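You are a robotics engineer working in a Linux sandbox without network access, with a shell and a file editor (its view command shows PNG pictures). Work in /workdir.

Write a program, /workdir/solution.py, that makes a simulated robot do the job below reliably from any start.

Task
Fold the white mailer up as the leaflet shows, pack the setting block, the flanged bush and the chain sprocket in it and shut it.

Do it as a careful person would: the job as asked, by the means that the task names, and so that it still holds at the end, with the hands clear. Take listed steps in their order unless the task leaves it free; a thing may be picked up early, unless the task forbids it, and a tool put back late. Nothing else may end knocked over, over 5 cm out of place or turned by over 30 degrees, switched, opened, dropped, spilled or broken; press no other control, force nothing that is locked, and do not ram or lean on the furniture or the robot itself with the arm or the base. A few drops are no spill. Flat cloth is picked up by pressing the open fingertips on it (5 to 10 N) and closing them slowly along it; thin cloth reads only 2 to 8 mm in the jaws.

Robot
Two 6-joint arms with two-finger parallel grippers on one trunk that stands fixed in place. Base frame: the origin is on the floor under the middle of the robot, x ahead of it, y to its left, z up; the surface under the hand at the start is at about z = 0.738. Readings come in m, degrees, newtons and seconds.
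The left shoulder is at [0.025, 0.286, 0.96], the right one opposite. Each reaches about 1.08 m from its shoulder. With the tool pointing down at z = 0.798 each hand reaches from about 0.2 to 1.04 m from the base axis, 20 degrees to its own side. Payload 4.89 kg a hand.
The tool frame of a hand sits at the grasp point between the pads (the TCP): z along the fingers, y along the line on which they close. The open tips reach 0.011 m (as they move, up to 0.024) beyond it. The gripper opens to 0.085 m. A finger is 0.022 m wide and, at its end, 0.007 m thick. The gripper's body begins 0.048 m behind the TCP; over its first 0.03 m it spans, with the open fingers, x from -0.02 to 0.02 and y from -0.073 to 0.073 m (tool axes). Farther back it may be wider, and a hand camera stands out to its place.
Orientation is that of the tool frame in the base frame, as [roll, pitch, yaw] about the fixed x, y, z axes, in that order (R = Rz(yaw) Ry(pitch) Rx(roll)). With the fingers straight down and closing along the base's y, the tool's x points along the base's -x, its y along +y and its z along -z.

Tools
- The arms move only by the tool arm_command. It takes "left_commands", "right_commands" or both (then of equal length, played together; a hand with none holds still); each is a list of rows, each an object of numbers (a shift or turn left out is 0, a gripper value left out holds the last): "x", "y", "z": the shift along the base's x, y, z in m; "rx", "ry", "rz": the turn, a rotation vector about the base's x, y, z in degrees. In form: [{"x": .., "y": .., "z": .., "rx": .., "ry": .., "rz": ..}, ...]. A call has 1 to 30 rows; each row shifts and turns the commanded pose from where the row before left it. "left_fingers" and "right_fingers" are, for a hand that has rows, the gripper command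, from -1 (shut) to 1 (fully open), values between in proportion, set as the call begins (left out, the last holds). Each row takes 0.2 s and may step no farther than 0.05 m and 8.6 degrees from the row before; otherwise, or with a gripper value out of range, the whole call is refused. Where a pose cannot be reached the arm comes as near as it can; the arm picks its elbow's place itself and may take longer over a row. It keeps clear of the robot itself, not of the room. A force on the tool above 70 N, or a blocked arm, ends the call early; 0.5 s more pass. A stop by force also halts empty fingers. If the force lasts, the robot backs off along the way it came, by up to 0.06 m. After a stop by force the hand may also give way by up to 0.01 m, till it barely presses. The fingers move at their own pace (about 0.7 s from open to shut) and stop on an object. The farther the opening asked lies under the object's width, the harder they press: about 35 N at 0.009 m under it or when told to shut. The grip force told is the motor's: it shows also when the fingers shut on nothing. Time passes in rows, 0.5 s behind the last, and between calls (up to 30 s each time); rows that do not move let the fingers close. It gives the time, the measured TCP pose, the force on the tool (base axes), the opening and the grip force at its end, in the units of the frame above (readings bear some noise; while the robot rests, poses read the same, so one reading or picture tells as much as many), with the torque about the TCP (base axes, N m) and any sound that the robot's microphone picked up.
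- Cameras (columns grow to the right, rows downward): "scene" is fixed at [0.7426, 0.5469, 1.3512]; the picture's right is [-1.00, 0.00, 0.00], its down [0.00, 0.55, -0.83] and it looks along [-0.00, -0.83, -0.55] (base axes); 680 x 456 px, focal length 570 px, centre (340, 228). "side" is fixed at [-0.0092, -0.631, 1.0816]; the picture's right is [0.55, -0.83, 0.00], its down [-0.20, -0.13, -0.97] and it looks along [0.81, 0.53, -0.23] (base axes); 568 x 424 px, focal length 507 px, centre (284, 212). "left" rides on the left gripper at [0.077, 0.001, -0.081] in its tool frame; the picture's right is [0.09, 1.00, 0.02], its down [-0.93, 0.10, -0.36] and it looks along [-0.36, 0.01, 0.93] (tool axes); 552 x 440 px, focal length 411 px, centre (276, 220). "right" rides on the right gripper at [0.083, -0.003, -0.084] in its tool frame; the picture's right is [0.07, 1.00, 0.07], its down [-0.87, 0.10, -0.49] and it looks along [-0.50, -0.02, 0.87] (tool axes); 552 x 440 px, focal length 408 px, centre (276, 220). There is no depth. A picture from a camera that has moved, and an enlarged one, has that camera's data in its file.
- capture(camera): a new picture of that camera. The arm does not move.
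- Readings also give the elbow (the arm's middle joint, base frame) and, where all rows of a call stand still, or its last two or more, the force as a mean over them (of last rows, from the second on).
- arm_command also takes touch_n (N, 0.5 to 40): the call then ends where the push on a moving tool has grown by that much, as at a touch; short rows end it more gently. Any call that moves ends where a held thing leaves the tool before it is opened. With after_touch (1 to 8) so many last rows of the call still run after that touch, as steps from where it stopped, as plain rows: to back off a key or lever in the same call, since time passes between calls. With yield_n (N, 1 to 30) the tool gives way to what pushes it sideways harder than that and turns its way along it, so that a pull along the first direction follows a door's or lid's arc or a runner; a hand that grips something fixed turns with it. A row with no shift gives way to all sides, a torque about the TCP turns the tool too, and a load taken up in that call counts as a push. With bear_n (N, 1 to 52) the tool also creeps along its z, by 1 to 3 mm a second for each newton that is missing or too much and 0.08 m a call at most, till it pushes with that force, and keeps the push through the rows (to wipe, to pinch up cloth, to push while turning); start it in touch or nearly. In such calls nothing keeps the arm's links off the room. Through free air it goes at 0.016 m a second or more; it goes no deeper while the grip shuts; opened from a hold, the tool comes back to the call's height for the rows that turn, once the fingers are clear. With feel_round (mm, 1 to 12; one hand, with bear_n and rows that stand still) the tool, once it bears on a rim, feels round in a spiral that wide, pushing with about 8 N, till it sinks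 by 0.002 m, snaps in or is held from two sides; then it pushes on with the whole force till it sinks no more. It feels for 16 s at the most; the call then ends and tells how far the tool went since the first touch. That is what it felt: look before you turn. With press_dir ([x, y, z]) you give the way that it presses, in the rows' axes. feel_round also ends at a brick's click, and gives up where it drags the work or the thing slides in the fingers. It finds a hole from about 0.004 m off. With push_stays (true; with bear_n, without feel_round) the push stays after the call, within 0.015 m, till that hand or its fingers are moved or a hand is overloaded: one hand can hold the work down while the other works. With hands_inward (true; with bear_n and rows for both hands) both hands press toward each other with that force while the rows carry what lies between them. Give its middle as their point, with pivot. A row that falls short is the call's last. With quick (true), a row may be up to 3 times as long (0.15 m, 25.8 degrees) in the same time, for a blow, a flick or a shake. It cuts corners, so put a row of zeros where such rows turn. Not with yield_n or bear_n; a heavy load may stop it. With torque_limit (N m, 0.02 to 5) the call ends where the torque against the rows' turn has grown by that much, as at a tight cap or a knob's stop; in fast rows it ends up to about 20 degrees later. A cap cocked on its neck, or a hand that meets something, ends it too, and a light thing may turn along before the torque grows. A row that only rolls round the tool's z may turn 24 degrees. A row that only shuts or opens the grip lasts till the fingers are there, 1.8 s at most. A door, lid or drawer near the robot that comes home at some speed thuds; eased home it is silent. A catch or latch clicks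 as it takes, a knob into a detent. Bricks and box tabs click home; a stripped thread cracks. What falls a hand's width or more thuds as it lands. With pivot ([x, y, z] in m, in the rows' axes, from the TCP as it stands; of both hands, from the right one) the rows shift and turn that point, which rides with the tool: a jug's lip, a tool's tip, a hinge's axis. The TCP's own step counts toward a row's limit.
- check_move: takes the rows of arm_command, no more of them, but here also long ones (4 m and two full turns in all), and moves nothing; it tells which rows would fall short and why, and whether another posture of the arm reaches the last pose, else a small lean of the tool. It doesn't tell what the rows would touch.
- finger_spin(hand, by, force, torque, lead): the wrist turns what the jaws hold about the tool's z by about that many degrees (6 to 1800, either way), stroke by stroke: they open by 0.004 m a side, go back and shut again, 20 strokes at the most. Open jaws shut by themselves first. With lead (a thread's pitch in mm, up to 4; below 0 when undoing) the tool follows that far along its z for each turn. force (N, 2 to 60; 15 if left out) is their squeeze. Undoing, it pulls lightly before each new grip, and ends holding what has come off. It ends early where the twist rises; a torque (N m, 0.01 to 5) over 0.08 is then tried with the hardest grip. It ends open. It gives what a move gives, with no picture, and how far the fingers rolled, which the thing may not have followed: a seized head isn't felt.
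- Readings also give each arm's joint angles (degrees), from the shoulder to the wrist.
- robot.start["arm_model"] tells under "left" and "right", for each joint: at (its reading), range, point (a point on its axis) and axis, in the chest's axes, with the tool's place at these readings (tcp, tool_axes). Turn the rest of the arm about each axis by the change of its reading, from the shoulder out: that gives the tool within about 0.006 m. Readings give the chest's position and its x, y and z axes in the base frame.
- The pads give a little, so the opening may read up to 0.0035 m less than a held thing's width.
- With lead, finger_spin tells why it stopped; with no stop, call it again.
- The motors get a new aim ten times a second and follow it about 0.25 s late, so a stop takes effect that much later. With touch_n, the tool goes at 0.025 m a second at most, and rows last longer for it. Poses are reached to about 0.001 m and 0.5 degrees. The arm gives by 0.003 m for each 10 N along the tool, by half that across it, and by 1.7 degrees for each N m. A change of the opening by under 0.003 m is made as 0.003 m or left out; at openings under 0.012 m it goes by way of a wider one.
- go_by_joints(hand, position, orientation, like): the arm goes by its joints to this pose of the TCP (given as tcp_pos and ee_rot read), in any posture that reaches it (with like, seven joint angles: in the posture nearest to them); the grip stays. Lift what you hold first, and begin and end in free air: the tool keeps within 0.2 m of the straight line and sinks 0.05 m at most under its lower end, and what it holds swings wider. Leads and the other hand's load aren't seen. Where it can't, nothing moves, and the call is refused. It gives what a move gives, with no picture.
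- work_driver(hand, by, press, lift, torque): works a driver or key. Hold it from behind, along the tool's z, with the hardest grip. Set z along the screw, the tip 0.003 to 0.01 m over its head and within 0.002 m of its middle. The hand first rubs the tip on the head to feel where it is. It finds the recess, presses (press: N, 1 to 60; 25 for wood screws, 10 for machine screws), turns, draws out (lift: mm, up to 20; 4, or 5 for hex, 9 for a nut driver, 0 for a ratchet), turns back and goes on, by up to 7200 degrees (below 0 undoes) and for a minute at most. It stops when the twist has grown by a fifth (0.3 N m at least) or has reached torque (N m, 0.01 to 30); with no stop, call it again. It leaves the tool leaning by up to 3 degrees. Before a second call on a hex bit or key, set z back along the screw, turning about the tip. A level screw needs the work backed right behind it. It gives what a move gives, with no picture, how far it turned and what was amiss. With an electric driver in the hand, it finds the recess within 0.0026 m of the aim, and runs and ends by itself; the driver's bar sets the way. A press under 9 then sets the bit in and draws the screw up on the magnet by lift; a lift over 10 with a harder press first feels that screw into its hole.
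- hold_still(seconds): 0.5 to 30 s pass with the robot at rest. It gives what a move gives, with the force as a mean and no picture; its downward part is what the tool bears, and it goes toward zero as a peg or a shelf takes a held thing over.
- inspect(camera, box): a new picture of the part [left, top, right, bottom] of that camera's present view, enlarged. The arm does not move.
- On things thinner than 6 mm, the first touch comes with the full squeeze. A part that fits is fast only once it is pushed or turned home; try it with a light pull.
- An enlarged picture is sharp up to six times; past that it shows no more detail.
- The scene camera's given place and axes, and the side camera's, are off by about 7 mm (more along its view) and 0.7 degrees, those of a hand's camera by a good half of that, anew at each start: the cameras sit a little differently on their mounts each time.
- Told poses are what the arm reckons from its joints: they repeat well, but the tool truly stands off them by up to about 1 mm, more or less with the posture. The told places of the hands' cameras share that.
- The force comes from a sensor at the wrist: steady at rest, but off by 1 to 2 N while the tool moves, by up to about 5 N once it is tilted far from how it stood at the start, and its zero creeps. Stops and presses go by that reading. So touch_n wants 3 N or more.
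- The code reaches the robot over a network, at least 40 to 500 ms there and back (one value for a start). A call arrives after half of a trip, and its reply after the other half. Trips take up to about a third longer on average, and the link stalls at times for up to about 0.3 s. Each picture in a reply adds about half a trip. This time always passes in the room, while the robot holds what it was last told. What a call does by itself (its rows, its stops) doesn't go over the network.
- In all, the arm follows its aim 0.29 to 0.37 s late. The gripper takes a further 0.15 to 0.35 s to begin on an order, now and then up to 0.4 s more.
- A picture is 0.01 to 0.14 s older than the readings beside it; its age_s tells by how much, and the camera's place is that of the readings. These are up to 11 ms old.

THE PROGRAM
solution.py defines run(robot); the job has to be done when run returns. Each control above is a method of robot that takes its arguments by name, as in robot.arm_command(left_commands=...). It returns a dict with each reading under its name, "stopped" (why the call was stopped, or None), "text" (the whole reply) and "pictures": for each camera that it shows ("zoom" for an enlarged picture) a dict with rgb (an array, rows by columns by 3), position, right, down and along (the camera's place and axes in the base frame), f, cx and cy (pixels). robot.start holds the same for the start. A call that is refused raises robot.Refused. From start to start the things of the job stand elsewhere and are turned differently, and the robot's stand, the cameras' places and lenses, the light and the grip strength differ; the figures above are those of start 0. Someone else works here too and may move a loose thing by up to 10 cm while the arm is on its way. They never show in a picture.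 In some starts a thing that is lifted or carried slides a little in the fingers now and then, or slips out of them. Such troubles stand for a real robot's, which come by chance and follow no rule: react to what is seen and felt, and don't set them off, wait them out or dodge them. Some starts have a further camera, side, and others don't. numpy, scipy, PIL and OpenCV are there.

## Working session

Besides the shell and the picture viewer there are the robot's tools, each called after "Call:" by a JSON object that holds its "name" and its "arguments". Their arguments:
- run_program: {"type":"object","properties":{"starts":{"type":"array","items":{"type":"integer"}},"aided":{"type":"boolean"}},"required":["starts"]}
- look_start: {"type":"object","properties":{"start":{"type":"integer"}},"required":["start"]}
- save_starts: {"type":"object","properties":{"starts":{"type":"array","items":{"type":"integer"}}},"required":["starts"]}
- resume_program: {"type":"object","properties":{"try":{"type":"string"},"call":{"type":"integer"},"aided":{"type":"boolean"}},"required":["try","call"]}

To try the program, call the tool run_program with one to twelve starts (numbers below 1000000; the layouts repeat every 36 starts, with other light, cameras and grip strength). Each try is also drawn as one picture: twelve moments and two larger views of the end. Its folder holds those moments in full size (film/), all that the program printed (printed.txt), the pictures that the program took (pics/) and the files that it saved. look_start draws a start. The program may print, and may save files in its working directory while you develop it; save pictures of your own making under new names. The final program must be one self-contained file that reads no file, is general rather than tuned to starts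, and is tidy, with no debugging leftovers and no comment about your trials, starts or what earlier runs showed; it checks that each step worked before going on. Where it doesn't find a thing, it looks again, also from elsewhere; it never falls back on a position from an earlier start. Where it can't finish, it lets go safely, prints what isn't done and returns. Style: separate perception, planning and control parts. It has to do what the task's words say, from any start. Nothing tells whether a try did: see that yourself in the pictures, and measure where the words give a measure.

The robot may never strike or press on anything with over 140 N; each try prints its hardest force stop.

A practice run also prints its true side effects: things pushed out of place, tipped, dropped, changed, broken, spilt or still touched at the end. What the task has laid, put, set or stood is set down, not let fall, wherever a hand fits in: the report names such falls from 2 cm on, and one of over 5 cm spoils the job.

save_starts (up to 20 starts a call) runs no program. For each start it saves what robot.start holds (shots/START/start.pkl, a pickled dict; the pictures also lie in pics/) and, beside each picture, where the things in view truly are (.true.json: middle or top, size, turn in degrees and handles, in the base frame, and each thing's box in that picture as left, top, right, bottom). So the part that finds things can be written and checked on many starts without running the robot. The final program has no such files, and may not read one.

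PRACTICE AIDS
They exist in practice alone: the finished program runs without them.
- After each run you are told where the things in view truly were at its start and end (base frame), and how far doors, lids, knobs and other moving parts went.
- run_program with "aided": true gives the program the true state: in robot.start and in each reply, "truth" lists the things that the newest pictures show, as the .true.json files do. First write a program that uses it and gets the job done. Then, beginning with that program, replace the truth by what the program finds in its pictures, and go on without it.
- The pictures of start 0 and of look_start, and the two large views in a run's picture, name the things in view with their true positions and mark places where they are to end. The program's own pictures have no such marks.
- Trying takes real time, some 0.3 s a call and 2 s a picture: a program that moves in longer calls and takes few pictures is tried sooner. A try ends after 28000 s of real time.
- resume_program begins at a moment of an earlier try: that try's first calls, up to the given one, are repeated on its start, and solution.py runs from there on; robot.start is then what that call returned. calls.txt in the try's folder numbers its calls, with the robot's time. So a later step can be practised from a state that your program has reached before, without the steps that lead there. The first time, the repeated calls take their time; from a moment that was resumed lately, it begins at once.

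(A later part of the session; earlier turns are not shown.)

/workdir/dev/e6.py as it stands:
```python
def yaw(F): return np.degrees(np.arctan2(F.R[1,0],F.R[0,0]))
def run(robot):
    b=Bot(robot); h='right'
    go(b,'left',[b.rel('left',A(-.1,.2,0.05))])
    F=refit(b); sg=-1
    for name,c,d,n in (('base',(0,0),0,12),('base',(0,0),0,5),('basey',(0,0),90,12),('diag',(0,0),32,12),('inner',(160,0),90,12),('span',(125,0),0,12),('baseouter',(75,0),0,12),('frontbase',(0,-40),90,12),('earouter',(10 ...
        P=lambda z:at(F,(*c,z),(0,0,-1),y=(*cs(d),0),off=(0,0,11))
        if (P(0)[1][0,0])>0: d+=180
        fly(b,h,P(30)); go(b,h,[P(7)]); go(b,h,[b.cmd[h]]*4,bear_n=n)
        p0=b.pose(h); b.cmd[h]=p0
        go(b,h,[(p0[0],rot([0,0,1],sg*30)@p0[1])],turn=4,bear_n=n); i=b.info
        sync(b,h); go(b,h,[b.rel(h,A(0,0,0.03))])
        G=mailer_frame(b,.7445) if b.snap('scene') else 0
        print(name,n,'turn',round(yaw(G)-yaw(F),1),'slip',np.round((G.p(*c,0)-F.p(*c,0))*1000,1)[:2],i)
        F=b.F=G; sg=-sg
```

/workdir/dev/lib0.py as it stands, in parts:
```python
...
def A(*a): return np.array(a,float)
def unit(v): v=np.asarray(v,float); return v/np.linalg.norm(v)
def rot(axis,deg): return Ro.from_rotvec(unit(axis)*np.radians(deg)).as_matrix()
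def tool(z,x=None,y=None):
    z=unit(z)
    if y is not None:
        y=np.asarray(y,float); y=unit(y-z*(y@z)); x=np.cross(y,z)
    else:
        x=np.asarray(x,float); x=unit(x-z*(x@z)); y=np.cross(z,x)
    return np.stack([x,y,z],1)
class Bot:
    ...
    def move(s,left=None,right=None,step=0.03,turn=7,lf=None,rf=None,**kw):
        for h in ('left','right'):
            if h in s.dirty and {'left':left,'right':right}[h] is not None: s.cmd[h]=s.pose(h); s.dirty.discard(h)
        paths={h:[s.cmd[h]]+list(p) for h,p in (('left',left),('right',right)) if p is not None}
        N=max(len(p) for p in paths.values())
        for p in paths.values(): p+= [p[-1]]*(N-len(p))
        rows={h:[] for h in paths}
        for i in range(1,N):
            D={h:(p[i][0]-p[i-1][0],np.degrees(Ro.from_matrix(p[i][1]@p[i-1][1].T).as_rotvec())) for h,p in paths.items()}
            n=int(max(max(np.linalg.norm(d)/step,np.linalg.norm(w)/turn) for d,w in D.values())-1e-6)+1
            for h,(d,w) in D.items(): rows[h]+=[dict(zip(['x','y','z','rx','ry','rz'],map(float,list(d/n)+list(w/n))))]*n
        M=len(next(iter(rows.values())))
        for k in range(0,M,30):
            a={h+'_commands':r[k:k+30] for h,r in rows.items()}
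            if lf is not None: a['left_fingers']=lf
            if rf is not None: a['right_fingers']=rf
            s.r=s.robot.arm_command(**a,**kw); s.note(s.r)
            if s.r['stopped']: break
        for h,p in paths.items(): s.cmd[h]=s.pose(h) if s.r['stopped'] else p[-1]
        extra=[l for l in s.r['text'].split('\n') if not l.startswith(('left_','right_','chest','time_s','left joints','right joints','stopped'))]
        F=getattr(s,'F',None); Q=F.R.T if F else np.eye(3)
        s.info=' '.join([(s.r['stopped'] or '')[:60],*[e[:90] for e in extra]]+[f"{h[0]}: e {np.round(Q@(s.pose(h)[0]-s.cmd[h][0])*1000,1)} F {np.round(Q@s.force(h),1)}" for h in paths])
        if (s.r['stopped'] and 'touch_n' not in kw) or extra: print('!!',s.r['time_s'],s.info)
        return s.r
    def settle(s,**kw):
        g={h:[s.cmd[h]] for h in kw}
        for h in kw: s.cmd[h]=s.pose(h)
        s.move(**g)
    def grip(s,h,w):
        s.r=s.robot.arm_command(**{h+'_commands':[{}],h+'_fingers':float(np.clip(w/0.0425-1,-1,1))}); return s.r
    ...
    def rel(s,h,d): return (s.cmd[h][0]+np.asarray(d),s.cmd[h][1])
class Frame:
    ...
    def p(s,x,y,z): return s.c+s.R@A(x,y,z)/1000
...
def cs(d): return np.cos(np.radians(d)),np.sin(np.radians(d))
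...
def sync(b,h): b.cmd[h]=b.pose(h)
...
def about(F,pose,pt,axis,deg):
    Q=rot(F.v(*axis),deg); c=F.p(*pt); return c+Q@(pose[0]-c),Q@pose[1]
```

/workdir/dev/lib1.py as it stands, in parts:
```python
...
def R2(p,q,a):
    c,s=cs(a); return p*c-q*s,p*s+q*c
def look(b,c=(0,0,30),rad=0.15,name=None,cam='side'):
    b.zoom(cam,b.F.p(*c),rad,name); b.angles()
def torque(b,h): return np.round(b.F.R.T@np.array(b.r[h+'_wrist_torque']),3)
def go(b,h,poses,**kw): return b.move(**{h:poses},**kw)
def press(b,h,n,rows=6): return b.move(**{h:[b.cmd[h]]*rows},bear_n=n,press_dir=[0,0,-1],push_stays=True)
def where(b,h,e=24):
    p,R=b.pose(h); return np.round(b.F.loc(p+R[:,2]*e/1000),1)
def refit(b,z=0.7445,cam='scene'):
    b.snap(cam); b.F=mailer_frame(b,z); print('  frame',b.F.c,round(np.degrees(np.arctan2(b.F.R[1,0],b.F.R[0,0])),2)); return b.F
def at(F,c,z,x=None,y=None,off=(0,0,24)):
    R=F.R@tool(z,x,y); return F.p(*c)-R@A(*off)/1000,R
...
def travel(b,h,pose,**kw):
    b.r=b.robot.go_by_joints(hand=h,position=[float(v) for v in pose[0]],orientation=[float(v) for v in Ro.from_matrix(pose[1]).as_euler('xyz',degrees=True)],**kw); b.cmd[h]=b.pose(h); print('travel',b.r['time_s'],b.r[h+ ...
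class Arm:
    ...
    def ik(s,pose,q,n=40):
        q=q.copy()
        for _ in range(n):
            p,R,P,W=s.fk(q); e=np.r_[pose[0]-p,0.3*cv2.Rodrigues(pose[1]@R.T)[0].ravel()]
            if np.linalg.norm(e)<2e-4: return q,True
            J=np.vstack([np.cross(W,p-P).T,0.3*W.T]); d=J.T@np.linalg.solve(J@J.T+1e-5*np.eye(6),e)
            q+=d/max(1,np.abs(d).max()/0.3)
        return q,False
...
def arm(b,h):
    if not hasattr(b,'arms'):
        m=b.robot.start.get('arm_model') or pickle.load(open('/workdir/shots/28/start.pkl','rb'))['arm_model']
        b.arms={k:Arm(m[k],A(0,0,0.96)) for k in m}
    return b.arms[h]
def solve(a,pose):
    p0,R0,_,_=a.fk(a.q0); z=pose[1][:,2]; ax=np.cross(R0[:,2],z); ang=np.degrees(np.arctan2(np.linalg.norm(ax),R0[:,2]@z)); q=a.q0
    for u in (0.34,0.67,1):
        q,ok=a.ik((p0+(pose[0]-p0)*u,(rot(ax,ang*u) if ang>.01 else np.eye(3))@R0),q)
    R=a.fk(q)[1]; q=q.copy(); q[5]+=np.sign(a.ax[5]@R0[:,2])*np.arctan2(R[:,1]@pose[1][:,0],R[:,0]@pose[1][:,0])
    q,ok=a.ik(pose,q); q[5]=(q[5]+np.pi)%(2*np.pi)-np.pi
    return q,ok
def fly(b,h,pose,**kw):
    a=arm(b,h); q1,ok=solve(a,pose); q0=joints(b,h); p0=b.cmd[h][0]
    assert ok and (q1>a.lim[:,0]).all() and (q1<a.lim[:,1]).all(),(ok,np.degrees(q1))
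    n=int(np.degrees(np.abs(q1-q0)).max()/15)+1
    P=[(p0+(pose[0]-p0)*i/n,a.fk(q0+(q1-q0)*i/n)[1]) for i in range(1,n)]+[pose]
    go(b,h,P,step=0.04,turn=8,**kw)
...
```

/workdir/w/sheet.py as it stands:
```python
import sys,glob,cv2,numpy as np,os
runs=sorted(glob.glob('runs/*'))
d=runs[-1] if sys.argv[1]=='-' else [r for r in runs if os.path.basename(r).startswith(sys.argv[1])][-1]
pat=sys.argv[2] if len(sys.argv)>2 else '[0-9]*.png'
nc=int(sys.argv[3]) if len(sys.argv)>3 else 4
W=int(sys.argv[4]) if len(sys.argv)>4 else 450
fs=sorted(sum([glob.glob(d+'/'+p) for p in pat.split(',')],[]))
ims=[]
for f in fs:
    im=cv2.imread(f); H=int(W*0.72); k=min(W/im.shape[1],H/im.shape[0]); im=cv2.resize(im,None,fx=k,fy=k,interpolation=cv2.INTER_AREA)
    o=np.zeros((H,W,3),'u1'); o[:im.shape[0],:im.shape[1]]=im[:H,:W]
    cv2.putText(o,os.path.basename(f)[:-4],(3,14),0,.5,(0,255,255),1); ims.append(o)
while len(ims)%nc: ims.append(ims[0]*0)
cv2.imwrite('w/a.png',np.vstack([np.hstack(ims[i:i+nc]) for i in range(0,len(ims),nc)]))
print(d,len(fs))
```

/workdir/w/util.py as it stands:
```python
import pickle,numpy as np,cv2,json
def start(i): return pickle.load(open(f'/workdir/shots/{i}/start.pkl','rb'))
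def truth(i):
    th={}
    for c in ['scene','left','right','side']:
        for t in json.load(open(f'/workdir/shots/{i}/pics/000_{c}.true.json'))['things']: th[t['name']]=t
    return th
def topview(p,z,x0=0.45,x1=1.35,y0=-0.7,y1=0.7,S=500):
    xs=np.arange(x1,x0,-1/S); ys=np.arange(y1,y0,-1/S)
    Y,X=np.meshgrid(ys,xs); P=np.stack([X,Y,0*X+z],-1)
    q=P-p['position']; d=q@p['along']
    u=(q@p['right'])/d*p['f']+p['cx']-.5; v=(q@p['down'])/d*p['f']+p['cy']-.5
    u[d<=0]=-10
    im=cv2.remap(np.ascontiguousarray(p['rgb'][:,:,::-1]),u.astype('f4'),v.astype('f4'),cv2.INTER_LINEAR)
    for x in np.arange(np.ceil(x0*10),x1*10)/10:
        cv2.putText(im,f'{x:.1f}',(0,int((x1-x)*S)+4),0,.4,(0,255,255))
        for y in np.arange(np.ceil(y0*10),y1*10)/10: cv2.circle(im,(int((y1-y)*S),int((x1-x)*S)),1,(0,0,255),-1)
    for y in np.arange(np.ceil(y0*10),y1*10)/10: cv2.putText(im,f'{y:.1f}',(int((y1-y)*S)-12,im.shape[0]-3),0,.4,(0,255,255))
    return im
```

Call:
{"name": "run_program", "arguments": {"starts": [28], "aided": true}}

```text
start 28: the program ran to its end; ended at 87 s after 62 calls; force stops 0; side effects: none; picture: runs/021_start28/film.png
truly, at the start (base frame, m): white mailer middle [0.739, -0.076, 0.746], turned -87.0 degrees; setting block middle [0.897, 0.148, 0.754], turned -17.0 degrees; white mailer inside top [0.743, -0.076, 0.747], turned -87.0 degrees; flanged bush middle [0.927, -0.371, 0.754], turned -156.0 degrees; chain sprocket middle [0.758, 0.278, 0.755], turned 176.0 degrees; white mailer right inner wall middle [0.747, -0.238, 0.746], turned to 0.0 degrees (shut 90.0, open 0.0); white mailer right front ear middle [0.67, -0.182, 0.746], turned to -0.0 degrees (shut 90.0, open 0.0); white mailer right wall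 top middle [0.746, -0.211, 0.746], turned to -0.0 degrees (shut 90.0, open 0.0); white mailer right outer wall middle [0.744, -0.184, 0.746], turned to -0.0 degrees (shut 90.0, open 0.0); white mailer left front ear middle [0.659, 0.022, 0.746], turned to -0.0 degrees (shut 90.0, open 0.0); white mailer left inner wall middle [0.73, 0.087, 0.746], turned to 0.0 degrees (shut 90.0, open 0.0); white mailer left wall top middle [0.731, 0.06, 0.746], turned to -0.0 degrees (shut 90.0, open 0.0); white mailer right back ear middle [0.819, -0.174, 0.746], turned to 0.0 degrees (shut 90.0, open 0.0); white mailer left outer wall middle [0.733, 0.032, 0.746], turned to -0.0 degrees (shut 90.0, open 0.0); white mailer front wall middle [0.663, -0.08, 0.746], turned to 0.0 degrees (shut 90.0, open 0.0); white mailer left back ear middle [0.808, 0.03, 0.746], turned to 0.0 degrees (shut 90.0, open 0.0)
truly, at the end (base frame, m): white mailer middle [0.725, -0.089, 0.746], turned -79.0 degrees; setting block middle [0.897, 0.148, 0.754], turned -17.0 degrees; white mailer inside top [0.729, -0.089, 0.748], turned -79.0 degrees; flanged bush middle [0.927, -0.371, 0.754], turned -156.0 degrees; chain sprocket middle [0.758, 0.278, 0.755], turned 176.0 degrees; white mailer right front ear middle [0.671, -0.204, 0.746], turned to -0.0 degrees (shut 90.0, open 0.0); white mailer right outer wall middle [0.745, -0.196, 0.746], turned to -0.0 degrees (shut 90.0, open 0.0); white mailer right wall top middle [0.751, -0.223, 0.746], turned to 0.1 degrees (shut 90.0, open 0.0); white mailer front wall middle [0.651, -0.104, 0.746], turned to 0.0 degrees (shut 90.0, open 0.0); white mailer right inner wall middle [0.756, -0.249, 0.746], turned to 0.0 degrees (shut 90.0, open 0.0); white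 mailer right back ear middle [0.818, -0.176, 0.746], turned to 0.0 degrees (shut 90.0, open 0.0); white mailer back wall middle [0.8, -0.075, 0.746], turned to 0.0 degrees (shut 90.0, open 0.0); white mailer left front ear middle [0.632, -0.003, 0.746], turned to 0.0 degrees (shut 90.0, open 0.0); white mailer left outer wall middle [0.705, 0.017, 0.746], turned to 0.0 degrees (shut 90.0, open 0.0); white mailer right lid wing middle [0.891, -0.149, 0.746], turned to 0.0 degrees (shut 90.0, open 0.0); white mailer lid middle [0.873, -0.061, 0.746], turned to -0.0 degrees (shut 90.0, open 0.0)
truly, parts that move: white mailer right inner wall turns from 90 (shut) to 0 (open) degrees: 0 at the start, 0 to 0 on the way, 0 at the end; white mailer right front ear turns from 90 (shut) to 0 (open) degrees: -0 at the start, -0 to -0 on the way, -0 at the end; white mailer right wall top turns from 90 (shut) to 0 (open) degrees: -0 at the start, -0 to 0.1 on the way, 0.1 at the end; white mailer right outer wall turns from 90 (shut) to 0 (open) degrees: -0 at the start, -0 to -0 on the way, -0 at the end; white mailer left front ear turns from 90 (shut) to 0 (open) degrees: -0 at the start, -0 to -0 on the way, 0 at the end; white mailer left inner wall turns from 90 (shut) to 0 (open) degrees: 0 at the start, 0 to 0 on the way, -0 at the end; white mailer left wall top turns from 90 (shut) to 0 (open) degrees: -0 at the start, -0 to -0 on the way, 0 at the end; white mailer right back ear turns from 90 (shut) to 0 (open) degrees: 0 at the start, 0 to 0 on the way, 0 at the end
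  frame [ 0.7386 -0.076   0.7445] -86.84
!! 10.9 stopped in row 1 (right hand): the held thing left the tool; r: e [0. 0. 0.] F [ 0.   0.1 -0.4]
base 12 turn -0.4 slip [-1.6  1.2]  r: e [ 1.1  1.4 -1.9] F [ 3.   0.9 11.6]
base 5 turn 1.0 slip [-0.6 -1. ]  r: e [-0.3  0.5  0.2] F [-0.9  1.3  3.9]
!! 27.4 stopped in row 1 (right hand): the held thing left the tool; r: e [0. 0. 0.] F [-0.6 -0.4  0.1]
basey 12 turn -0.7 slip [0. 0.]  r: e [ 0.2  0.8 -1.4] F [-0.7 -0.3 10.3]
!! 38.0 stopped in row 1 (right hand): the held thing left the tool; r: e [0. 0. 0.] F [-0.8  0.4 -0.6]
diag 12 turn 1.1 slip [-1.4 -3.2]  r: e [-1.4  1.3 -1. ] F [-1.9 -0.4 10.7]
!! 48.3 stopped in row 1 (right hand): the held thing left the tool; r: e [0. 0. 0.] F [-0.6  0.2 -0.5]
inner 12 turn -6.3 slip [ 0.5 -0.3]  r: e [ 0.4  1.5 -0.9] F [-0.6  0.3 10.8]
!! 57.6 stopped in row 1 (right hand): the held thing left the tool; r: e [0. 0. 0.] F [-0.4  0.2 -1. ]
span 12 turn 24.6 slip [-1.6 -2.8]  r: e [-0.7  1.4 -0.9] F [-1.2  0.5 11.5]
!! 64.2 stopped in row 1 (right hand): the held thing left the tool; r: e [0. 0. 0.] F [-0.6  0.  -0.7]
baseouter 12 turn -1.5 slip [-2.   0.7]  r: e [ 1.2  0.6 -1.3] F [ 1.2  0.9 10.3]
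!! 72.4 stopped in row 1 (right hand): the held thing left the tool; r: e [0. 0. 0.] F [-0.2 -0.  -0.5]
frontbase 12 turn 0.5 slip [-0.1 -0.3]  r: e [-0.6  0.7 -1.2] F [-1.  -0.7  9.2]
!! 79.4 stopped in row 1 (right hand): the held thing left the tool; r: e [0. 0. 0.] F [-0.3 -0.2 -0.1]
earouter 12 turn -21.9 slip [ 1.5 -1.8]  r: e [ 0.8  1.2 -0.9] F [-0.2  0.7 12.2]
!! 87.1 stopped in row 1 (right hand): the held thing left the tool; r: e [0. 0. 0.] F [-1.1 -0.1 -0.4]
basear 12 turn 11.4 slip [-1.   0.5]  r: e [-0.4  1.  -0.9] F [-0.2 -0.8 12.2]
```

```bash
cd /workdir; python3 - <<'E'
s=open('/workdir/dev/e6.py').read()
i=s.index("    for name,c,d,n in"); j=s.index("        P=lambda")
s=s[:i]+"    for name,c,d,n,tn in (('span',(125,0),0,30,4),('span',(125,0),0,30,8),('span',(125,0),0,30,2),('span138',(135,0),0,30,4),('span138',(135,40),0,30,4),('earouter',(104,-35),90,30,4),('inner',(174,0),90,30,4),('wingear',(95,118),90,30,4),('earinner',(135,-42),47,30,4),('front',(75,-76),0,30,4),('cornerbase',(72,0),90,30,4),('earinner',(135,-42),47,12,4)):\n"+s[j:]
s=s.replace("turn=4,","turn=tn,").replace("print(name,n,","print(name,n,tn,")
open('/workdir/dev/e6.py','w').write(s)
s=open('/workdir/dev/lib1.py').read()
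s+='''
_go2=go
def go(b,h,poses,**kw):
    r=_go2(b,h,poses,**kw)
    if r['stopped'] and 'left the tool' in r['stopped']: r=_go2(b,h,poses,**kw)
    return r
'''
open('/workdir/dev/lib1.py','w').write(s)
s=open('/workdir/dev/lib0.py').read()
s=s.replace("if (s.r['stopped'] and 'touch_n' not in kw) or extra","if (s.r['stopped'] and 'touch_n' not in kw and 'left the tool' not in s.r['stopped']) or extra")
open('/workdir/dev/lib0.py','w').write(s)
E
cat dev/lib0.py dev/lib1.py dev/e6.py > solution.py
```

```text
(no output)
```

Call:
{"name": "run_program", "arguments": {"starts": [28], "aided": true}}

```text
start 28: the program ran to its end; ended at 105 s after 85 calls; force stops 0; side effects: none; picture: runs/022_start28/film.png
truly, at the start (base frame, m): white mailer middle [0.739, -0.076, 0.746], turned -87.0 degrees; setting block middle [0.897, 0.148, 0.754], turned -17.0 degrees; white mailer inside top [0.743, -0.076, 0.747], turned -87.0 degrees; flanged bush middle [0.927, -0.371, 0.754], turned -156.0 degrees; chain sprocket middle [0.758, 0.278, 0.755], turned 176.0 degrees; white mailer right inner wall middle [0.747, -0.238, 0.746], turned to 0.0 degrees (shut 90.0, open 0.0); white mailer right front ear middle [0.67, -0.182, 0.746], turned to -0.0 degrees (shut 90.0, open 0.0); white mailer right wall top middle [0.746, -0.211, 0.746], turned to -0.0 degrees (shut 90.0, open 0.0); white mailer right outer wall middle [0.744, -0.184, 0.746], turned to -0.0 degrees (shut 90.0, open 0.0); white mailer left front ear middle [0.659, 0.022, 0.746], turned to -0.0 degrees (shut 90.0, open 0.0); white mailer left inner wall middle [0.73, 0.087, 0.746], turned to 0.0 degrees (shut 90.0, open 0.0); white mailer left wall top middle [0.731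, 0.06, 0.746], turned to -0.0 degrees (shut 90.0, open 0.0); white mailer right back ear middle [0.819, -0.174, 0.746], turned to 0.0 degrees (shut 90.0, open 0.0); white mailer left outer wall middle [0.733, 0.032, 0.746], turned to -0.0 degrees (shut 90.0, open 0.0); white mailer front wall middle [0.663, -0.08, 0.746], turned to 0.0 degrees (shut 90.0, open 0.0); white mailer left back ear middle [0.808, 0.03, 0.746], turned to 0.0 degrees (shut 90.0, open 0.0)
truly, at the end (base frame, m): white mailer middle [0.775, -0.093, 0.746], turned -76.0 degrees; setting block middle [0.897, 0.148, 0.754], turned -17.0 degrees; white mailer inside top [0.779, -0.092, 0.748], turned -76.0 degrees; flanged bush middle [0.927, -0.371, 0.754], turned -156.0 degrees; chain sprocket middle [0.758, 0.278, 0.755], turned 176.0 degrees; white mailer right wall top middle [0.809, -0.225, 0.746], turned to -0.1 degrees (shut 90.0, open 0.0); white mailer right front ear middle [0.728, -0.21, 0.746], turned to -0.0 degrees (shut 90.0, open 0.0); white mailer right outer wall middle [0.802, -0.198, 0.746], turned to 0.0 degrees (shut 90.0, open 0.0); white mailer right inner wall middle [0.815, -0.251, 0.746], turned to 0.0 degrees (shut 90.0, open 0.0); white mailer right back ear middle [0.872, -0.173, 0.746], turned to 0.0 degrees (shut 90.0, open 0.0); white mailer front wall middle [0.702, -0.112, 0.746], turned to -0.0 degrees (shut 90.0, open 0.0); white mailer back wall middle [0.849, -0.074, 0.746], turned to 0.0 degrees (shut 90.0, open 0.0); white mailer right lid wing middle [0.944, -0.142, 0.746], turned to 0.1 degrees (shut 90.0, open 0.0); white mailer lid middle [0.921, -0.056, 0.746], turned to -0.0 degrees (shut 90.0, open 0.0); white mailer left front ear middle [0.677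, -0.013, 0.746], turned to 0.0 degrees (shut 90.0, open 0.0); white mailer left outer wall middle [0.748, 0.012, 0.746], turned to 0.0 degrees (shut 90.0, open 0.0)
truly, parts that move: white mailer right inner wall turns from 90 (shut) to 0 (open) degrees: 0 at the start, 0 to 0.1 on the way, 0 at the end; white mailer right front ear turns from 90 (shut) to 0 (open) degrees: -0 at the start, -0 to -0 on the way, -0 at the end; white mailer right wall top turns from 90 (shut) to 0 (open) degrees: -0 at the start, -0.1 to 0.1 on the way, -0.1 at the end; white mailer right outer wall turns from 90 (shut) to 0 (open) degrees: -0 at the start, -0 to -0 on the way, 0 at the end; white mailer left front ear turns from 90 (shut) to 0 (open) degrees: -0 at the start, -0 to -0 on the way, 0 at the end; white mailer left inner wall turns from 90 (shut) to 0 (open) degrees: 0 at the start, 0 to 0 on the way, 0 at the end; white mailer left wall top turns from 90 (shut) to 0 (open) degrees: -0 at the start, -0 to -0 on the way, 0 at the end; white mailer right back ear turns from 90 (shut) to 0 (open) degrees: 0 at the start, 0 to 0.1 on the way, 0 at the end
  frame [ 0.7386 -0.076   0.7445] -86.84
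span 30 4 turn -22.9 slip [ 4.2 -2.5]  r: e [-0.5  2.7 -1.6] F [-1.3 -0.1 29.5]
span 30 8 turn 22.2 slip [-0.6 -2.6]  r: e [-2.8  2.5 -1.1] F [-2.5  0.7 27.2]
span 30 2 turn -24.4 slip [ 3.4 -3.5]  r: e [-0.4  2.9 -1.8] F [-0.9 -0.7 29.5]
span138 30 4 turn 5.1 slip [1.3 0.4]  r: e [-1.   2.2 -2.2] F [-0.4  0.3 28.5]
span138 30 4 turn -12.6 slip [1.7 2.1]  r: e [-0.3  3.5 -2.3] F [ 1.2  2.7 30.3]
earouter 30 4 turn 24.2 slip [4.3 2.5]  r: e [-2.8  2.1 -2. ] F [-2.5 -2.5 27.7]
inner 30 4 turn -13.6 slip [2.1 0. ]  r: e [ 0.3  1.4 -2.3] F [ 3.7 -1.2 28.1]
wingear 30 4 turn 25.9 slip [5.  1.5]  r: e [-1.2  2.8 -1. ] F [-0.4 -0.1 29.2]
earinner 30 4 turn -15.2 slip [ 3.2 -1.2]  r: e [ 0.6  2.3 -2.2] F [ 2.8 -1.6 27.5]
front 30 4 turn 16.2 slip [-2.  -0.9]  r: e [-1.   2.4 -2. ] F [-1.  -0.2 28.8]
cornerbase 30 4 turn -17.3 slip [3.8 0.6]  r: e [ 1.5  2.1 -2. ] F [ 3.   0.5 28. ]
earinner 12 4 turn 23.5 slip [1.4 0.3]  r: e [-0.8  1.1 -0.5] F [-3.1 -0.4 11. ]
```

```bash
cd /workdir; python3 - <<'E'
import sys; sys.path.insert(0,'w')
from util import *
s=start(28)
ims=[topview(s['pictures'][c],0.7445,0.45,1.1,-0.5,0.4,S=700) for c in ('scene','right','left')]
cv2.imwrite('w/a.png',np.hstack(ims))
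E
```

```text
(no output)
```

View /workdir/w/a.png

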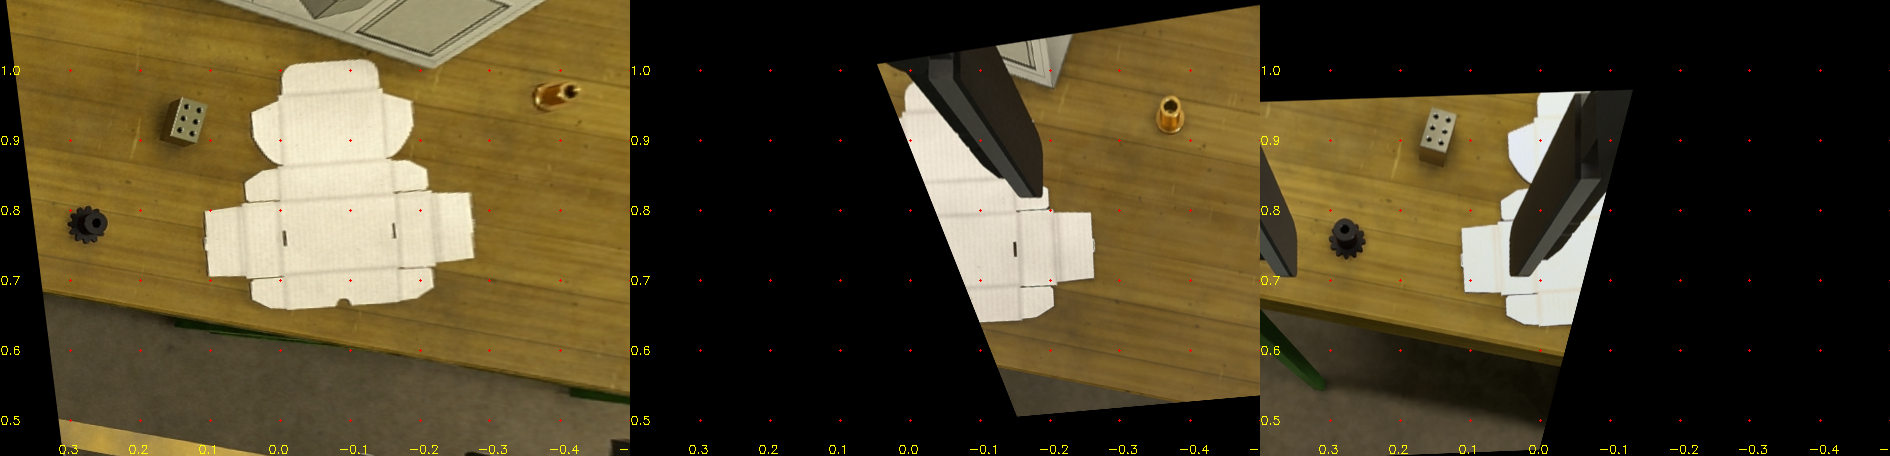

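```bash
cd /workdir; cat >> dev/lib1.py <<'E'
def yaw(F): return np.degrees(np.arctan2(F.R[1,0],F.R[0,0]))
HALF=[(0,-89.5),(5.5,-91),(9.5,-95),(11,-100.5),(80.5,-100.5),(102.5,-96.5),(127.5,-82.3),(127.5,-53),(133,-53),(133,-49),(186.3,-46),(186.3,46),(133,49),(133,53),(127.5,53),(127.5,82.3),(102.5,96.5),(73,102),(85,107.8),(99,122.5),(112,145.3),(112,179.5),(73,193.3),(67.5,221),(61,236.5),(46,243)]
OUT=np.array(HALF+[(-x,y) for x,y in HALF[:0:-1]],'f4')
def slide(b,G):
    for it in range(6):
        F=refit(b); d=(yaw(G)-yaw(F)+180)%360-180; e=G.c-F.c
        if abs(d)<1.5 and np.linalg.norm(e)<0.004: break
        k=min(1,50/max(abs(d),1)); mid=Frame(F.c,yaw(F)+d*k/2); u=(mid.R.T@A(0,1,0))[:2]
        pts={}
        for h,sg in (('left',1),('right',-1)):
            best=max(((r*cs(a)[0]-abs(a)*1.5,r,a) for r in range(70,171,10) for a in range(-25,26,5) if cv2.pointPolygonTest(OUT,tuple(map(float,R2(*(sg*r*u),a))),True)>14))
            pts[h]=R2(*(sg*best[1]*u),best[2])
        def P(h,t,z):
            H=Frame(F.c+e*t,yaw(F)+d*k*t); R=rot([0,0,1],d*k*(t-.5))@tool((0,0,-1),x=(-1,0,0))
            return H.p(*pts[h],z)+A(0,0,.024),R
        for h in pts:
            if it==0: fly(b,h,P(h,0,60),**{h[0]+'f':-1})
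        b.move(**{h:[P(h,0,40),P(h,0,6)] for h in pts})
        b.move(**{h:[b.cmd[h]]*3 for h in pts},bear_n=10)
        b.move(**{h:[P(h,t,6) for t in np.linspace(0,1,8)[1:]] for h in pts},turn=5,step=0.015,bear_n=10); print(pts,b.info)
        for n in range(2):
            for h in pts: sync(b,h)
            if not b.move(**{h:[b.rel(h,A(0,0,.06))] for h in pts})['stopped']: break
        b.move(left=[b.rel('left',A(-.1,0,.05))])
    return F
def wallpose(F,front,sx,a,back=0):
    if front: c,s=cs(45); P=at(F,(sx*(66+back*c),-78-back*s,1.5),(-sx*c,s,0),x=(-sx*s,-c,0)); return about(F,P,(0,-51.5,1.5),(-1,0,0),a)
    c,s=cs(30); P=at(F,(sx*(68+back*c),99+back*s,1.5),(-sx*c,-s,0),x=(-sx*s,c,0)); return about(F,P,(0,51.5,1.5),(1,0,0),a)
E
cat > dev/e7.py <<'E'
def run(robot):
    b=Bot(robot)
    G=Frame([0.6425,-0.028,0.7445],170)
    F=slide(b,G)
    b.move(left=[b.rel('left',A(0,.1,.1))],right=[b.rel('right',A(0,-.1,.1))])
    for h,front in (('left',1),('right',0)):
        W=lambda a,back=0:wallpose(F,front,1,a,back)
        P=W(0,90); fly(b,h,(P[0]+A(0,0,.12),P[1]),**{h[0]+'f':-.2}); go(b,h,[P,W(0)]); b.settle(**{h:1}); print(b.r[h+'_joint angles'])
        b.grip(h,0); look(b,(50,0,30),.2,'g','scene')
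        cur=0
        for a in (45,90,125,141):
            go(b,h,[W(x) for x in np.linspace(cur,a,8)[1:]]); cur=a; look(b,(0,0,50),0.2,'a%d'%a,'scene')
        print(b.r[h+'_joint angles'])
        robot.hold_still(seconds=30); robot.hold_still(seconds=30)
        go(b,h,[W(x) for x in np.linspace(cur,88,8)[1:]])
        b.grip(h,0.03); go(b,h,[W(88,90)]); go(b,h,[b.rel(h,A(-.05,.15*(2*front-1),.1))]); look(b,(0,30,80),0.2,'end','scene')
        F=refit(b)
E
cat dev/lib0.py dev/lib1.py dev/e7.py > solution.py
python3 - <<'E'
exec(open('/workdir/solution.py').read())
m=pickle.load(open('/workdir/shots/28/start.pkl','rb'))['arm_model']
F=Frame([0.6425,-0.028,0.7445],170)
for h in ('left','right'):
  a=Arm(m[h],A(0,0,.96))
  for front in (1,0):
    print(h,front)
    for ang in (0,45,90,141):
        q,ok=solve(a,wallpose(F,front,1,ang)); print('  ',np.round(np.degrees(q)),ok)
E
```

```text
left 1
   [  1.  80. 106. 275.  36. -90.] True
   [  10.   54.  126.  236.   60. -144.] True
   [  30.   43.  121.  207.  104. -165.] True
   [ 46.  56. 101. 187. 149. 177.] True
left 0
   [ 57.  90.  54. 233. 167.  90.] True
   [ 53.  63.  92. 202. 148. 169.] True
   [  43.   53.  110.  218.  118. -162.] True
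   [  27.   62.  117.  251.   84. -127.] True
right 1
   [ 52.  84.  29.  23. 163. -90.] True
   [  49.   56.   80.  128.  150. -135.] True
   [  42.   46.  105.  183.  124. -138.] True
   [  29.   58.  118.  240.   91. -119.] True
right 0
   [ 17.  82. 116. 288.  87. -90.] True
   [  25.   61.  128.  258.  102. -126.] True
   [  38.   50.  120.  218.  130. -151.] True
   [  48.   58.  100.  182.  160. -170.] True
```

```bash
cd /workdir; cat >> dev/lib1.py <<'E'
def solve2(a,pose,flip):
    q,ok=solve(a,pose)
    if flip:
        q=q.copy(); q[3]-=np.pi; q[4]*=-1; q[5]+=np.pi; q,ok=a.ik(pose,q); q[5]=(q[5]+np.pi)%(2*np.pi)-np.pi
    return q,ok
def swing(b,h,pose,flip):
    q,ok=solve2(arm(b,h),pose,flip); assert ok; d=[float(v) for v in np.degrees(q)]
    travel(b,h,pose,like=d[:2]+[0.]+d[2:]); b.cmd[h]=pose; b.settle(**{h:1})
E
python3 - <<'E'
s=open('/workdir/dev/e7.py').read()
s=s.replace("fly(b,h,(P[0]+A(0,0,.12),P[1]),**{h[0]+'f':-.2}); go(b,h,[P,W(0)])","swing(b,h,(P[0]+A(0,0,.15),P[1]),1); go(b,h,[P,W(0)],**{h[0]+'f':-.2})")
s=s.replace("go(b,h,[b.rel(h,A(-.05,.15*(2*front-1),.1))]);","go(b,h,[b.rel(h,A(-.05,.1*(2*front-1),.1))]); swing(b,h,(A(.5,.3*(2*front-1),1.0),tool((0,0,-1),x=(-1,0,0))),0);")
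open('/workdir/dev/e7.py','w').write(s)
E
cat dev/lib0.py dev/lib1.py dev/e7.py > solution.py
python3 - <<'E'
exec(open('/workdir/solution.py').read())
m=pickle.load(open('/workdir/shots/28/start.pkl','rb'))['arm_model']
F=Frame([0.6425,-0.028,0.7445],170)
for h,front in (('left',1),('right',0)):
    a=Arm(m[h],A(0,0,.96))
    for ang in (0,45,90,141):
        q,ok=solve2(a,wallpose(F,front,1,ang),1); print('  ',np.round(np.degrees(q)),ok)
E
```

```text
   [  1.  50. 122.  82. -36.  90.] True
   [ 10.  35. 112.  22. -60.  36.] True
   [  30.   38.   96.   -4. -104.   15.] True
   [  46.   60.   68.  -23. -149.   -3.] True
   [ 17.  49. 134.  93. -87.  90.] True
   [  25.   31.  124.   44. -102.   54.] True
   [  38.   39.   99.    7. -130.   29.] True
   [  48.   64.   64.  -28. -160.   10.] True
```

Call:
{"name": "run_program", "arguments": {"starts": [28], "aided": true}}

```text
start 28: the program ran to its end; ended at 229 s after 76 calls; force stops 0; side effects: none; picture: runs/023_start28/film.png
truly, at the start (base frame, m): white mailer middle [0.739, -0.076, 0.746], turned -87.0 degrees; setting block middle [0.897, 0.148, 0.754], turned -17.0 degrees; white mailer inside top [0.743, -0.076, 0.747], turned -87.0 degrees; flanged bush middle [0.927, -0.371, 0.754], turned -156.0 degrees; chain sprocket middle [0.758, 0.278, 0.755], turned 176.0 degrees; white mailer right inner wall middle [0.747, -0.238, 0.746], turned to 0.0 degrees (shut 90.0, open 0.0); white mailer right front ear middle [0.67, -0.182, 0.746], turned to -0.0 degrees (shut 90.0, open 0.0); white mailer right wall top middle [0.746, -0.211, 0.746], turned to -0.0 degrees (shut 90.0, open 0.0); white mailer right outer wall middle [0.744, -0.184, 0.746], turned to -0.0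 degrees (shut 90.0, open 0.0); white mailer left front ear middle [0.659, 0.022, 0.746], turned to -0.0 degrees (shut 90.0, open 0.0); white mailer left inner wall middle [0.73, 0.087, 0.746], turned to 0.0 degrees (shut 90.0, open 0.0); white mailer left wall top middle [0.731, 0.06, 0.746], turned to -0.0 degrees (shut 90.0, open 0.0); white mailer right back ear middle [0.819, -0.174, 0.746], turned to 0.0 degrees (shut 90.0, open 0.0); white mailer left outer wall middle [0.733, 0.032, 0.746], turned to -0.0 degrees (shut 90.0, open 0.0); white mailer front wall middle [0.663, -0.08, 0.746], turned to 0.0 degrees (shut 90.0, open 0.0); white mailer left back ear middle [0.808, 0.03, 0.746], turned to 0.0 degrees (shut 90.0, open 0.0)
truly, at the end (base frame, m): white mailer middle [0.646, -0.031, 0.746], turned 170.0 degrees; setting block middle [0.897, 0.148, 0.754], turned -17.0 degrees; white mailer inside top [0.645, -0.035, 0.747], turned 170.0 degrees; flanged bush middle [0.927, -0.371, 0.754], turned -156.0 degrees; chain sprocket middle [0.758, 0.278, 0.755], turned 176.0 degrees; white mailer tuck flap middle [0.631, -0.11, 0.913], turned to 0.1 degrees (shut 90.0, open 0.0); white mailer right lid wing middle [0.546, -0.083, 0.845], turned to -0.9 degrees (shut 90.0, open 0.0); white mailer lid middle [0.634, -0.098, 0.844], turned to -0.9 degrees (shut 90.0, open 0.0); white mailer left lid wing middle [0.722, -0.114, 0.845], turned to 0.1 degrees (shut 90.0, open 0.0); white mailer right back ear middle [0.536, -0.068, 0.769], turned to -1.4 degrees (shut 90.0, open 0.0); white mailer back wall middle [0.636, -0.086, 0.77], turned to 80.9 degrees (shut 90.0, open 0.0); white mailer right front ear middle [0.555, 0.042, 0.769], turned to -1.5 degrees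 (shut 90.0, open 0.0); white mailer left back ear middle [0.736, -0.104, 0.769], turned to -1.3 degrees (shut 90.0, open 0.0); white mailer right outer wall middle [0.54, -0.012, 0.745], turned to -1.7 degrees (shut 90.0, open 0.0); white mailer right wall top middle [0.512, -0.007, 0.744], turned to -0.0 degrees (shut 90.0, open 0.0); white mailer front wall middle [0.656, 0.023, 0.77], turned to 79.9 degrees (shut 90.0, open 0.0)
truly, parts that move: white mailer right inner wall turns from 90 (shut) to 0 (open) degrees: 0 at the start, 0 to 0.1 on the way, 0 at the end; white mailer right front ear turns from 90 (shut) to 0 (open) degrees: -0 at the start, -3.1 to 0.3 on the way, -1.5 at the end; white mailer right wall top turns from 90 (shut) to 0 (open) degrees: -0 at the start, -0 to -0 on the way, -0 at the end; white mailer right outer wall turns from 90 (shut) to 0 (open) degrees: -0 at the start, -2.4 to -0 on the way, -1.7 at the end; white mailer left front ear turns from 90 (shut) to 0 (open) degrees: -0 at the start, -6.3 to -0 on the way, -1.2 at the end; white mailer left inner wall turns from 90 (shut) to 0 (open) degrees: 0 at the start, 0 to 0.1 on the way, 0.1 at the end; white mailer left wall top turns from 90 (shut) to 0 (open) degrees: -0 at the start, -0.1 to -0 on the way, -0.1 at the end; white mailer right back ear turns from 90 (shut) to 0 (open) degrees: 0 at the start, -6 to 3.2 on the way, -1.4 at the end
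] r: e [ 1.1  2.3 -2.8] F [2.1 3.5 7.8]
  frame [ 0.6569 -0.039   0.7445] -129.62
{'left': (np.float64(-50.58001431281843), np.float64(-86.26506913064573)), 'right': (np.float64(72.8773780547772), np.float64(153.58674346394966))}  l: e [-0.4 -0.3 -3.5] F [ 0.4 -4.9  9.9] r: e [-1.1  0.3 -2.8] F [-2.5  4.3 10.3]
  frame [ 0.6461 -0.031   0.7445] -173.84
{'left': (np.float64(2.345538376036679), np.float64(-69.96069217586786)), 'right': (np.float64(-5.696307484660506), np.float64(169.90453814139337))}  l: e [-0.1  1.3 -3.5] F [ 3.2 -1.1  8.2] r: e [ 0.1  0.2 -2.6] F [-3.6  2.1  9.4]
  frame [ 0.6436 -0.0293  0.7445] 173.73
{'left': (np.float64(28.01026929922892), np.float64(-85.5302567152974)), 'right': (np.float64(-24.050385738817102), np.float64(168.29016295022743))}  l: e [ 0.3  0.1 -3.5] F [ 4.7 -0.1  9. ] r: e [-0.4  0.3 -2.6] F [-4.8  0.4  9.9]
  frame [ 0.643  -0.0287  0.7445] 171.0
travel 45.6 [-11.2, 20.6, 0.0, 136.8, 67.4, -25.0, 90.0]
[1.9, 49.9, 0.0, 122.4, 82.2, -38.1, 90.0]
   l: e [ 0.  -0.1 -0.5] F [5.4 0.3 1.4] |  (0.643, -0.029, 171.0, 0)
   l: e [ 0.3 -0.7  0.2] F [ 2.7 -0.1  2.4] | fw=43 (0.643, -0.029, 171.0, 1)
   l: e [ 0.3 -0.8  0.9] F [ 0.6 -0.7  3.5] | fw=89 (0.643, -0.029, 171.0, 0)
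   l: e [-0.2 -0.5  0.4] F [0.4 0.3 3.7] | fw=125 (0.644, -0.029, 171.0, 0)
   l: e [ 0.2 -1.1  3.4] F [ 2.9 -2.8 11.1] | bw=1 fw=137 lfe=-1 rfe=-1 row=-2 (0.644, -0.028, 171.0, 1)
[46.2, 60.4, 0.0, 67.1, -24.4, -149.8, -0.9]
travel 133.5 [-1.9, -3.8, 0.0, 115.0, 110.9, 89.9, -1.9]
   l: e [ 0.1 -0.1  0.1] F [ 1.  -0.1  0.1] |  (0.643, -0.028, 171.0, 0)
  frame [ 0.6434 -0.028   0.7445] 171.0
travel 138.8 [13.0, 13.5, 0.0, 151.0, 74.6, -81.9, 90.0]
[15.5, 49.3, 0.0, 134.2, 93.5, -84.4, 89.9]
   r: e [0.8 0.2 0. ] F [-4.9 -2.8  1.4] | fw=82 row=-2 (0.643, -0.028, 171.0, 1)
   r: e [0.9 0.6 0.4] F [-4.4 -0.4  2.6] | bw=36 fw=82 l=5 rbe=3 rlw=3 row=-2 (0.643, -0.023, 173.0, 3)
   r: e [1.1 0.2 1.4] F [-2.5 -0.7  3.7] | bw=86 fw=82 l=4 rbe=3 rlw=3 row=-1 (0.643, -0.022, 173.0, 0)
   r: e [ 1.4 -0.6  2.3] F [-1.8 -3.7  7.6] | bw=123 fw=82 l=2 rbe=2 rlw=2 row=-1 (0.643, -0.025, 172.0, 0)
   r: e [1.6 0.6 3.6] F [-1.1  0.6 10.5] | bw=136 fw=80 l=5 rbe=-1 rfe=-2 rlw=1 row=-2 (0.644, -0.027, 171.0, 1)
[47.6, 62.9, 0.0, 66.6, -23.7, -160.3, 7.3]
travel 227.6 [-1.9, -4.1, 0.0, 115.3, 111.3, 89.8, -1.6]
   r: e [ 0.3 -0.1  0. ] F [ 0.  -0.9  0.6] | bw=81 fw=80 lbe=-1 l=-1 rbe=-1 rfe=-2 rlw=-1 row=-2 (0.646, -0.031, 170.0, 0)
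  frame [ 0.6459 -0.0314  0.7445] 169.99
```

```bash
cd /workdir; python3 w/sheet.py - '[0-9]*.png' 4 420
```

```text
runs/023_start28 12
```

View /workdir/w/a.png

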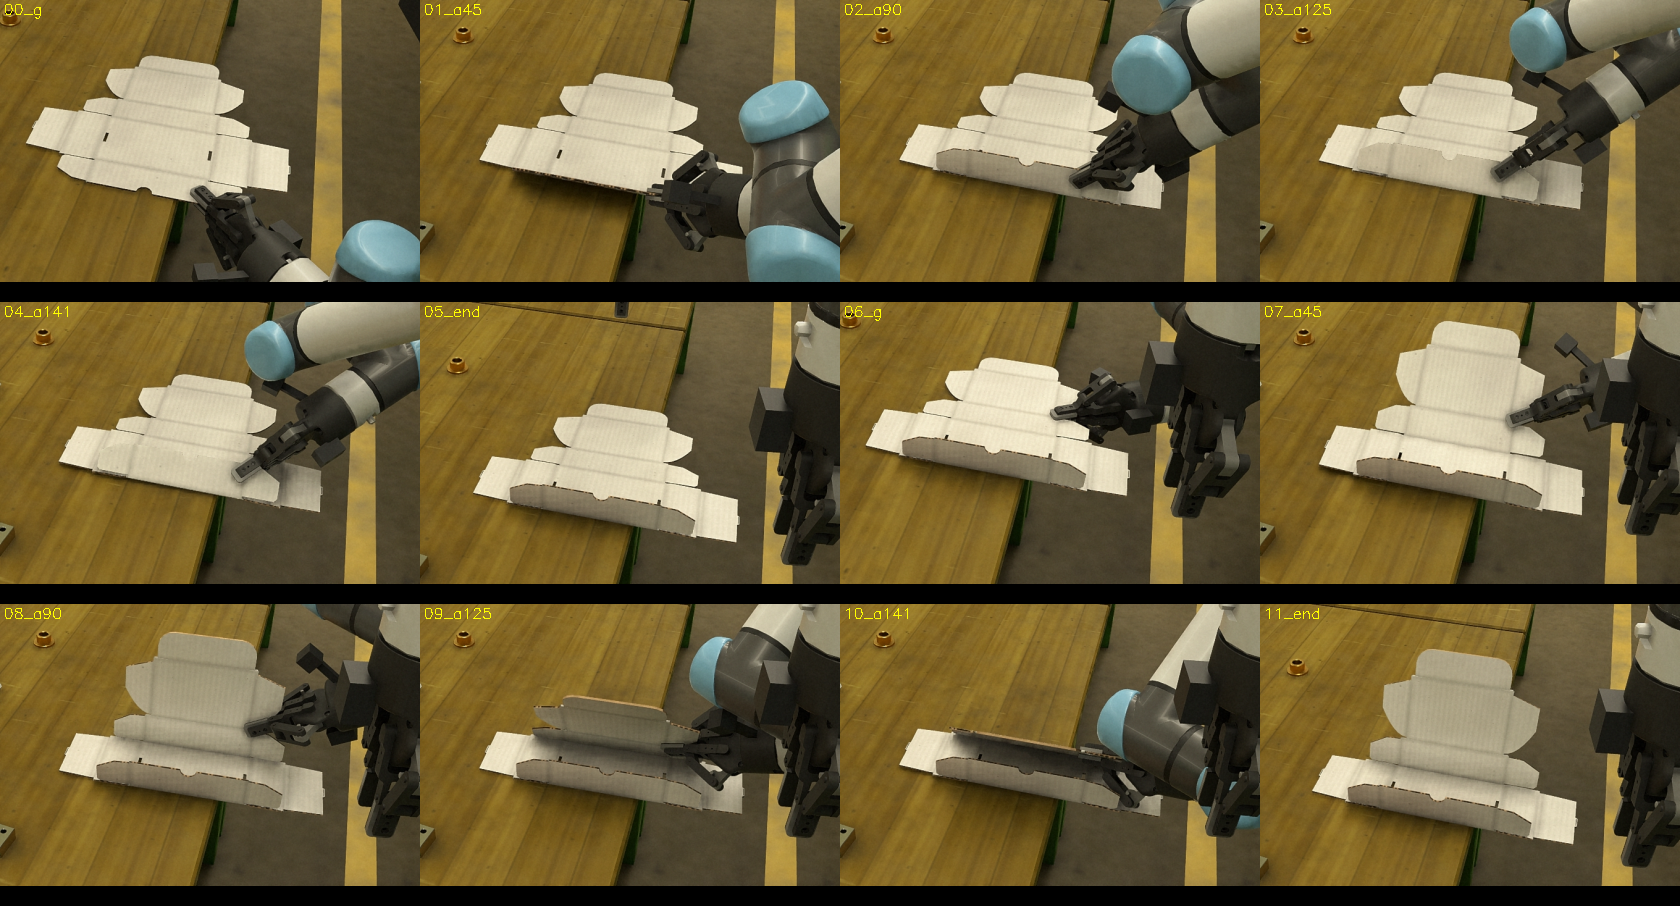

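```bash
cd /workdir; cat >> dev/lib1.py <<'E'
def hold(b,h,F,sx,n=25):
    L=lambda z:at(F,(-sx*40,10,z),unit((sx*.3,.55,-1)),x=(0,-1,0),off=(8,0,24))
    fly(b,h,(L(15)[0]-L(15)[1][:,2]*.13,L(15)[1]),**{h[0]+'f':-1}); go(b,h,[L(12)]); b.settle(**{h:1}); press(b,h,n)
def earpose(F,sx,sy,phi,r=32,z=22,gap=0):
    th=80+12*cs(phi)[0]; c,s=cs(phi)
    k=9.5+gap
    x=80+r*c+k*s; y=51.5+z/np.tan(np.radians(th))-r*s+k*c
    ty=np.interp(phi,[60,160],[0,.4]) if sy>0 else 0
    return at(F,(sx*x,sy*y,z),(-sx*.85,sy*ty,-1),x=(sx,0,0),off=(0,0,18))
E
cat > dev/e8.py <<'E'
def run(robot):
    b=Bot(robot)
    F=refit(b)
    hold(b,'left',F,1); print(b.r['left_joint angles'])
    h='right'
    for sy in (-1,1):
        E=lambda phi,**k:earpose(F,1,sy,phi,**k)
        P=E(0,gap=14); up=lambda P,d=.06:(P[0]-P[1][:,2]*d,P[1])
        fly(b,h,up(P,.08),rf=-1); go(b,h,[P]); print(b.r['right_joint angles'])
        cur=0
        for a in (45,90,130,165,175):
            go(b,h,[E(x) for x in np.linspace(cur,a,6)[1:]]); cur=a; look(b,(70,0,30),0.1,'a%d'%a)
            if a>160:
                go(b,h,[E(x) for x in np.linspace(a,70,6)[1:]]); cur=70; look(b,(70,0,30),0.1,'r%d'%a)
        go(b,h,[up(E(70,gap=10),.08)])
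    look(b,(70,0,30),0.1,'e','scene')
E
cat dev/lib0.py dev/lib1.py dev/e8.py > solution.py
```

```text
(no output)
```

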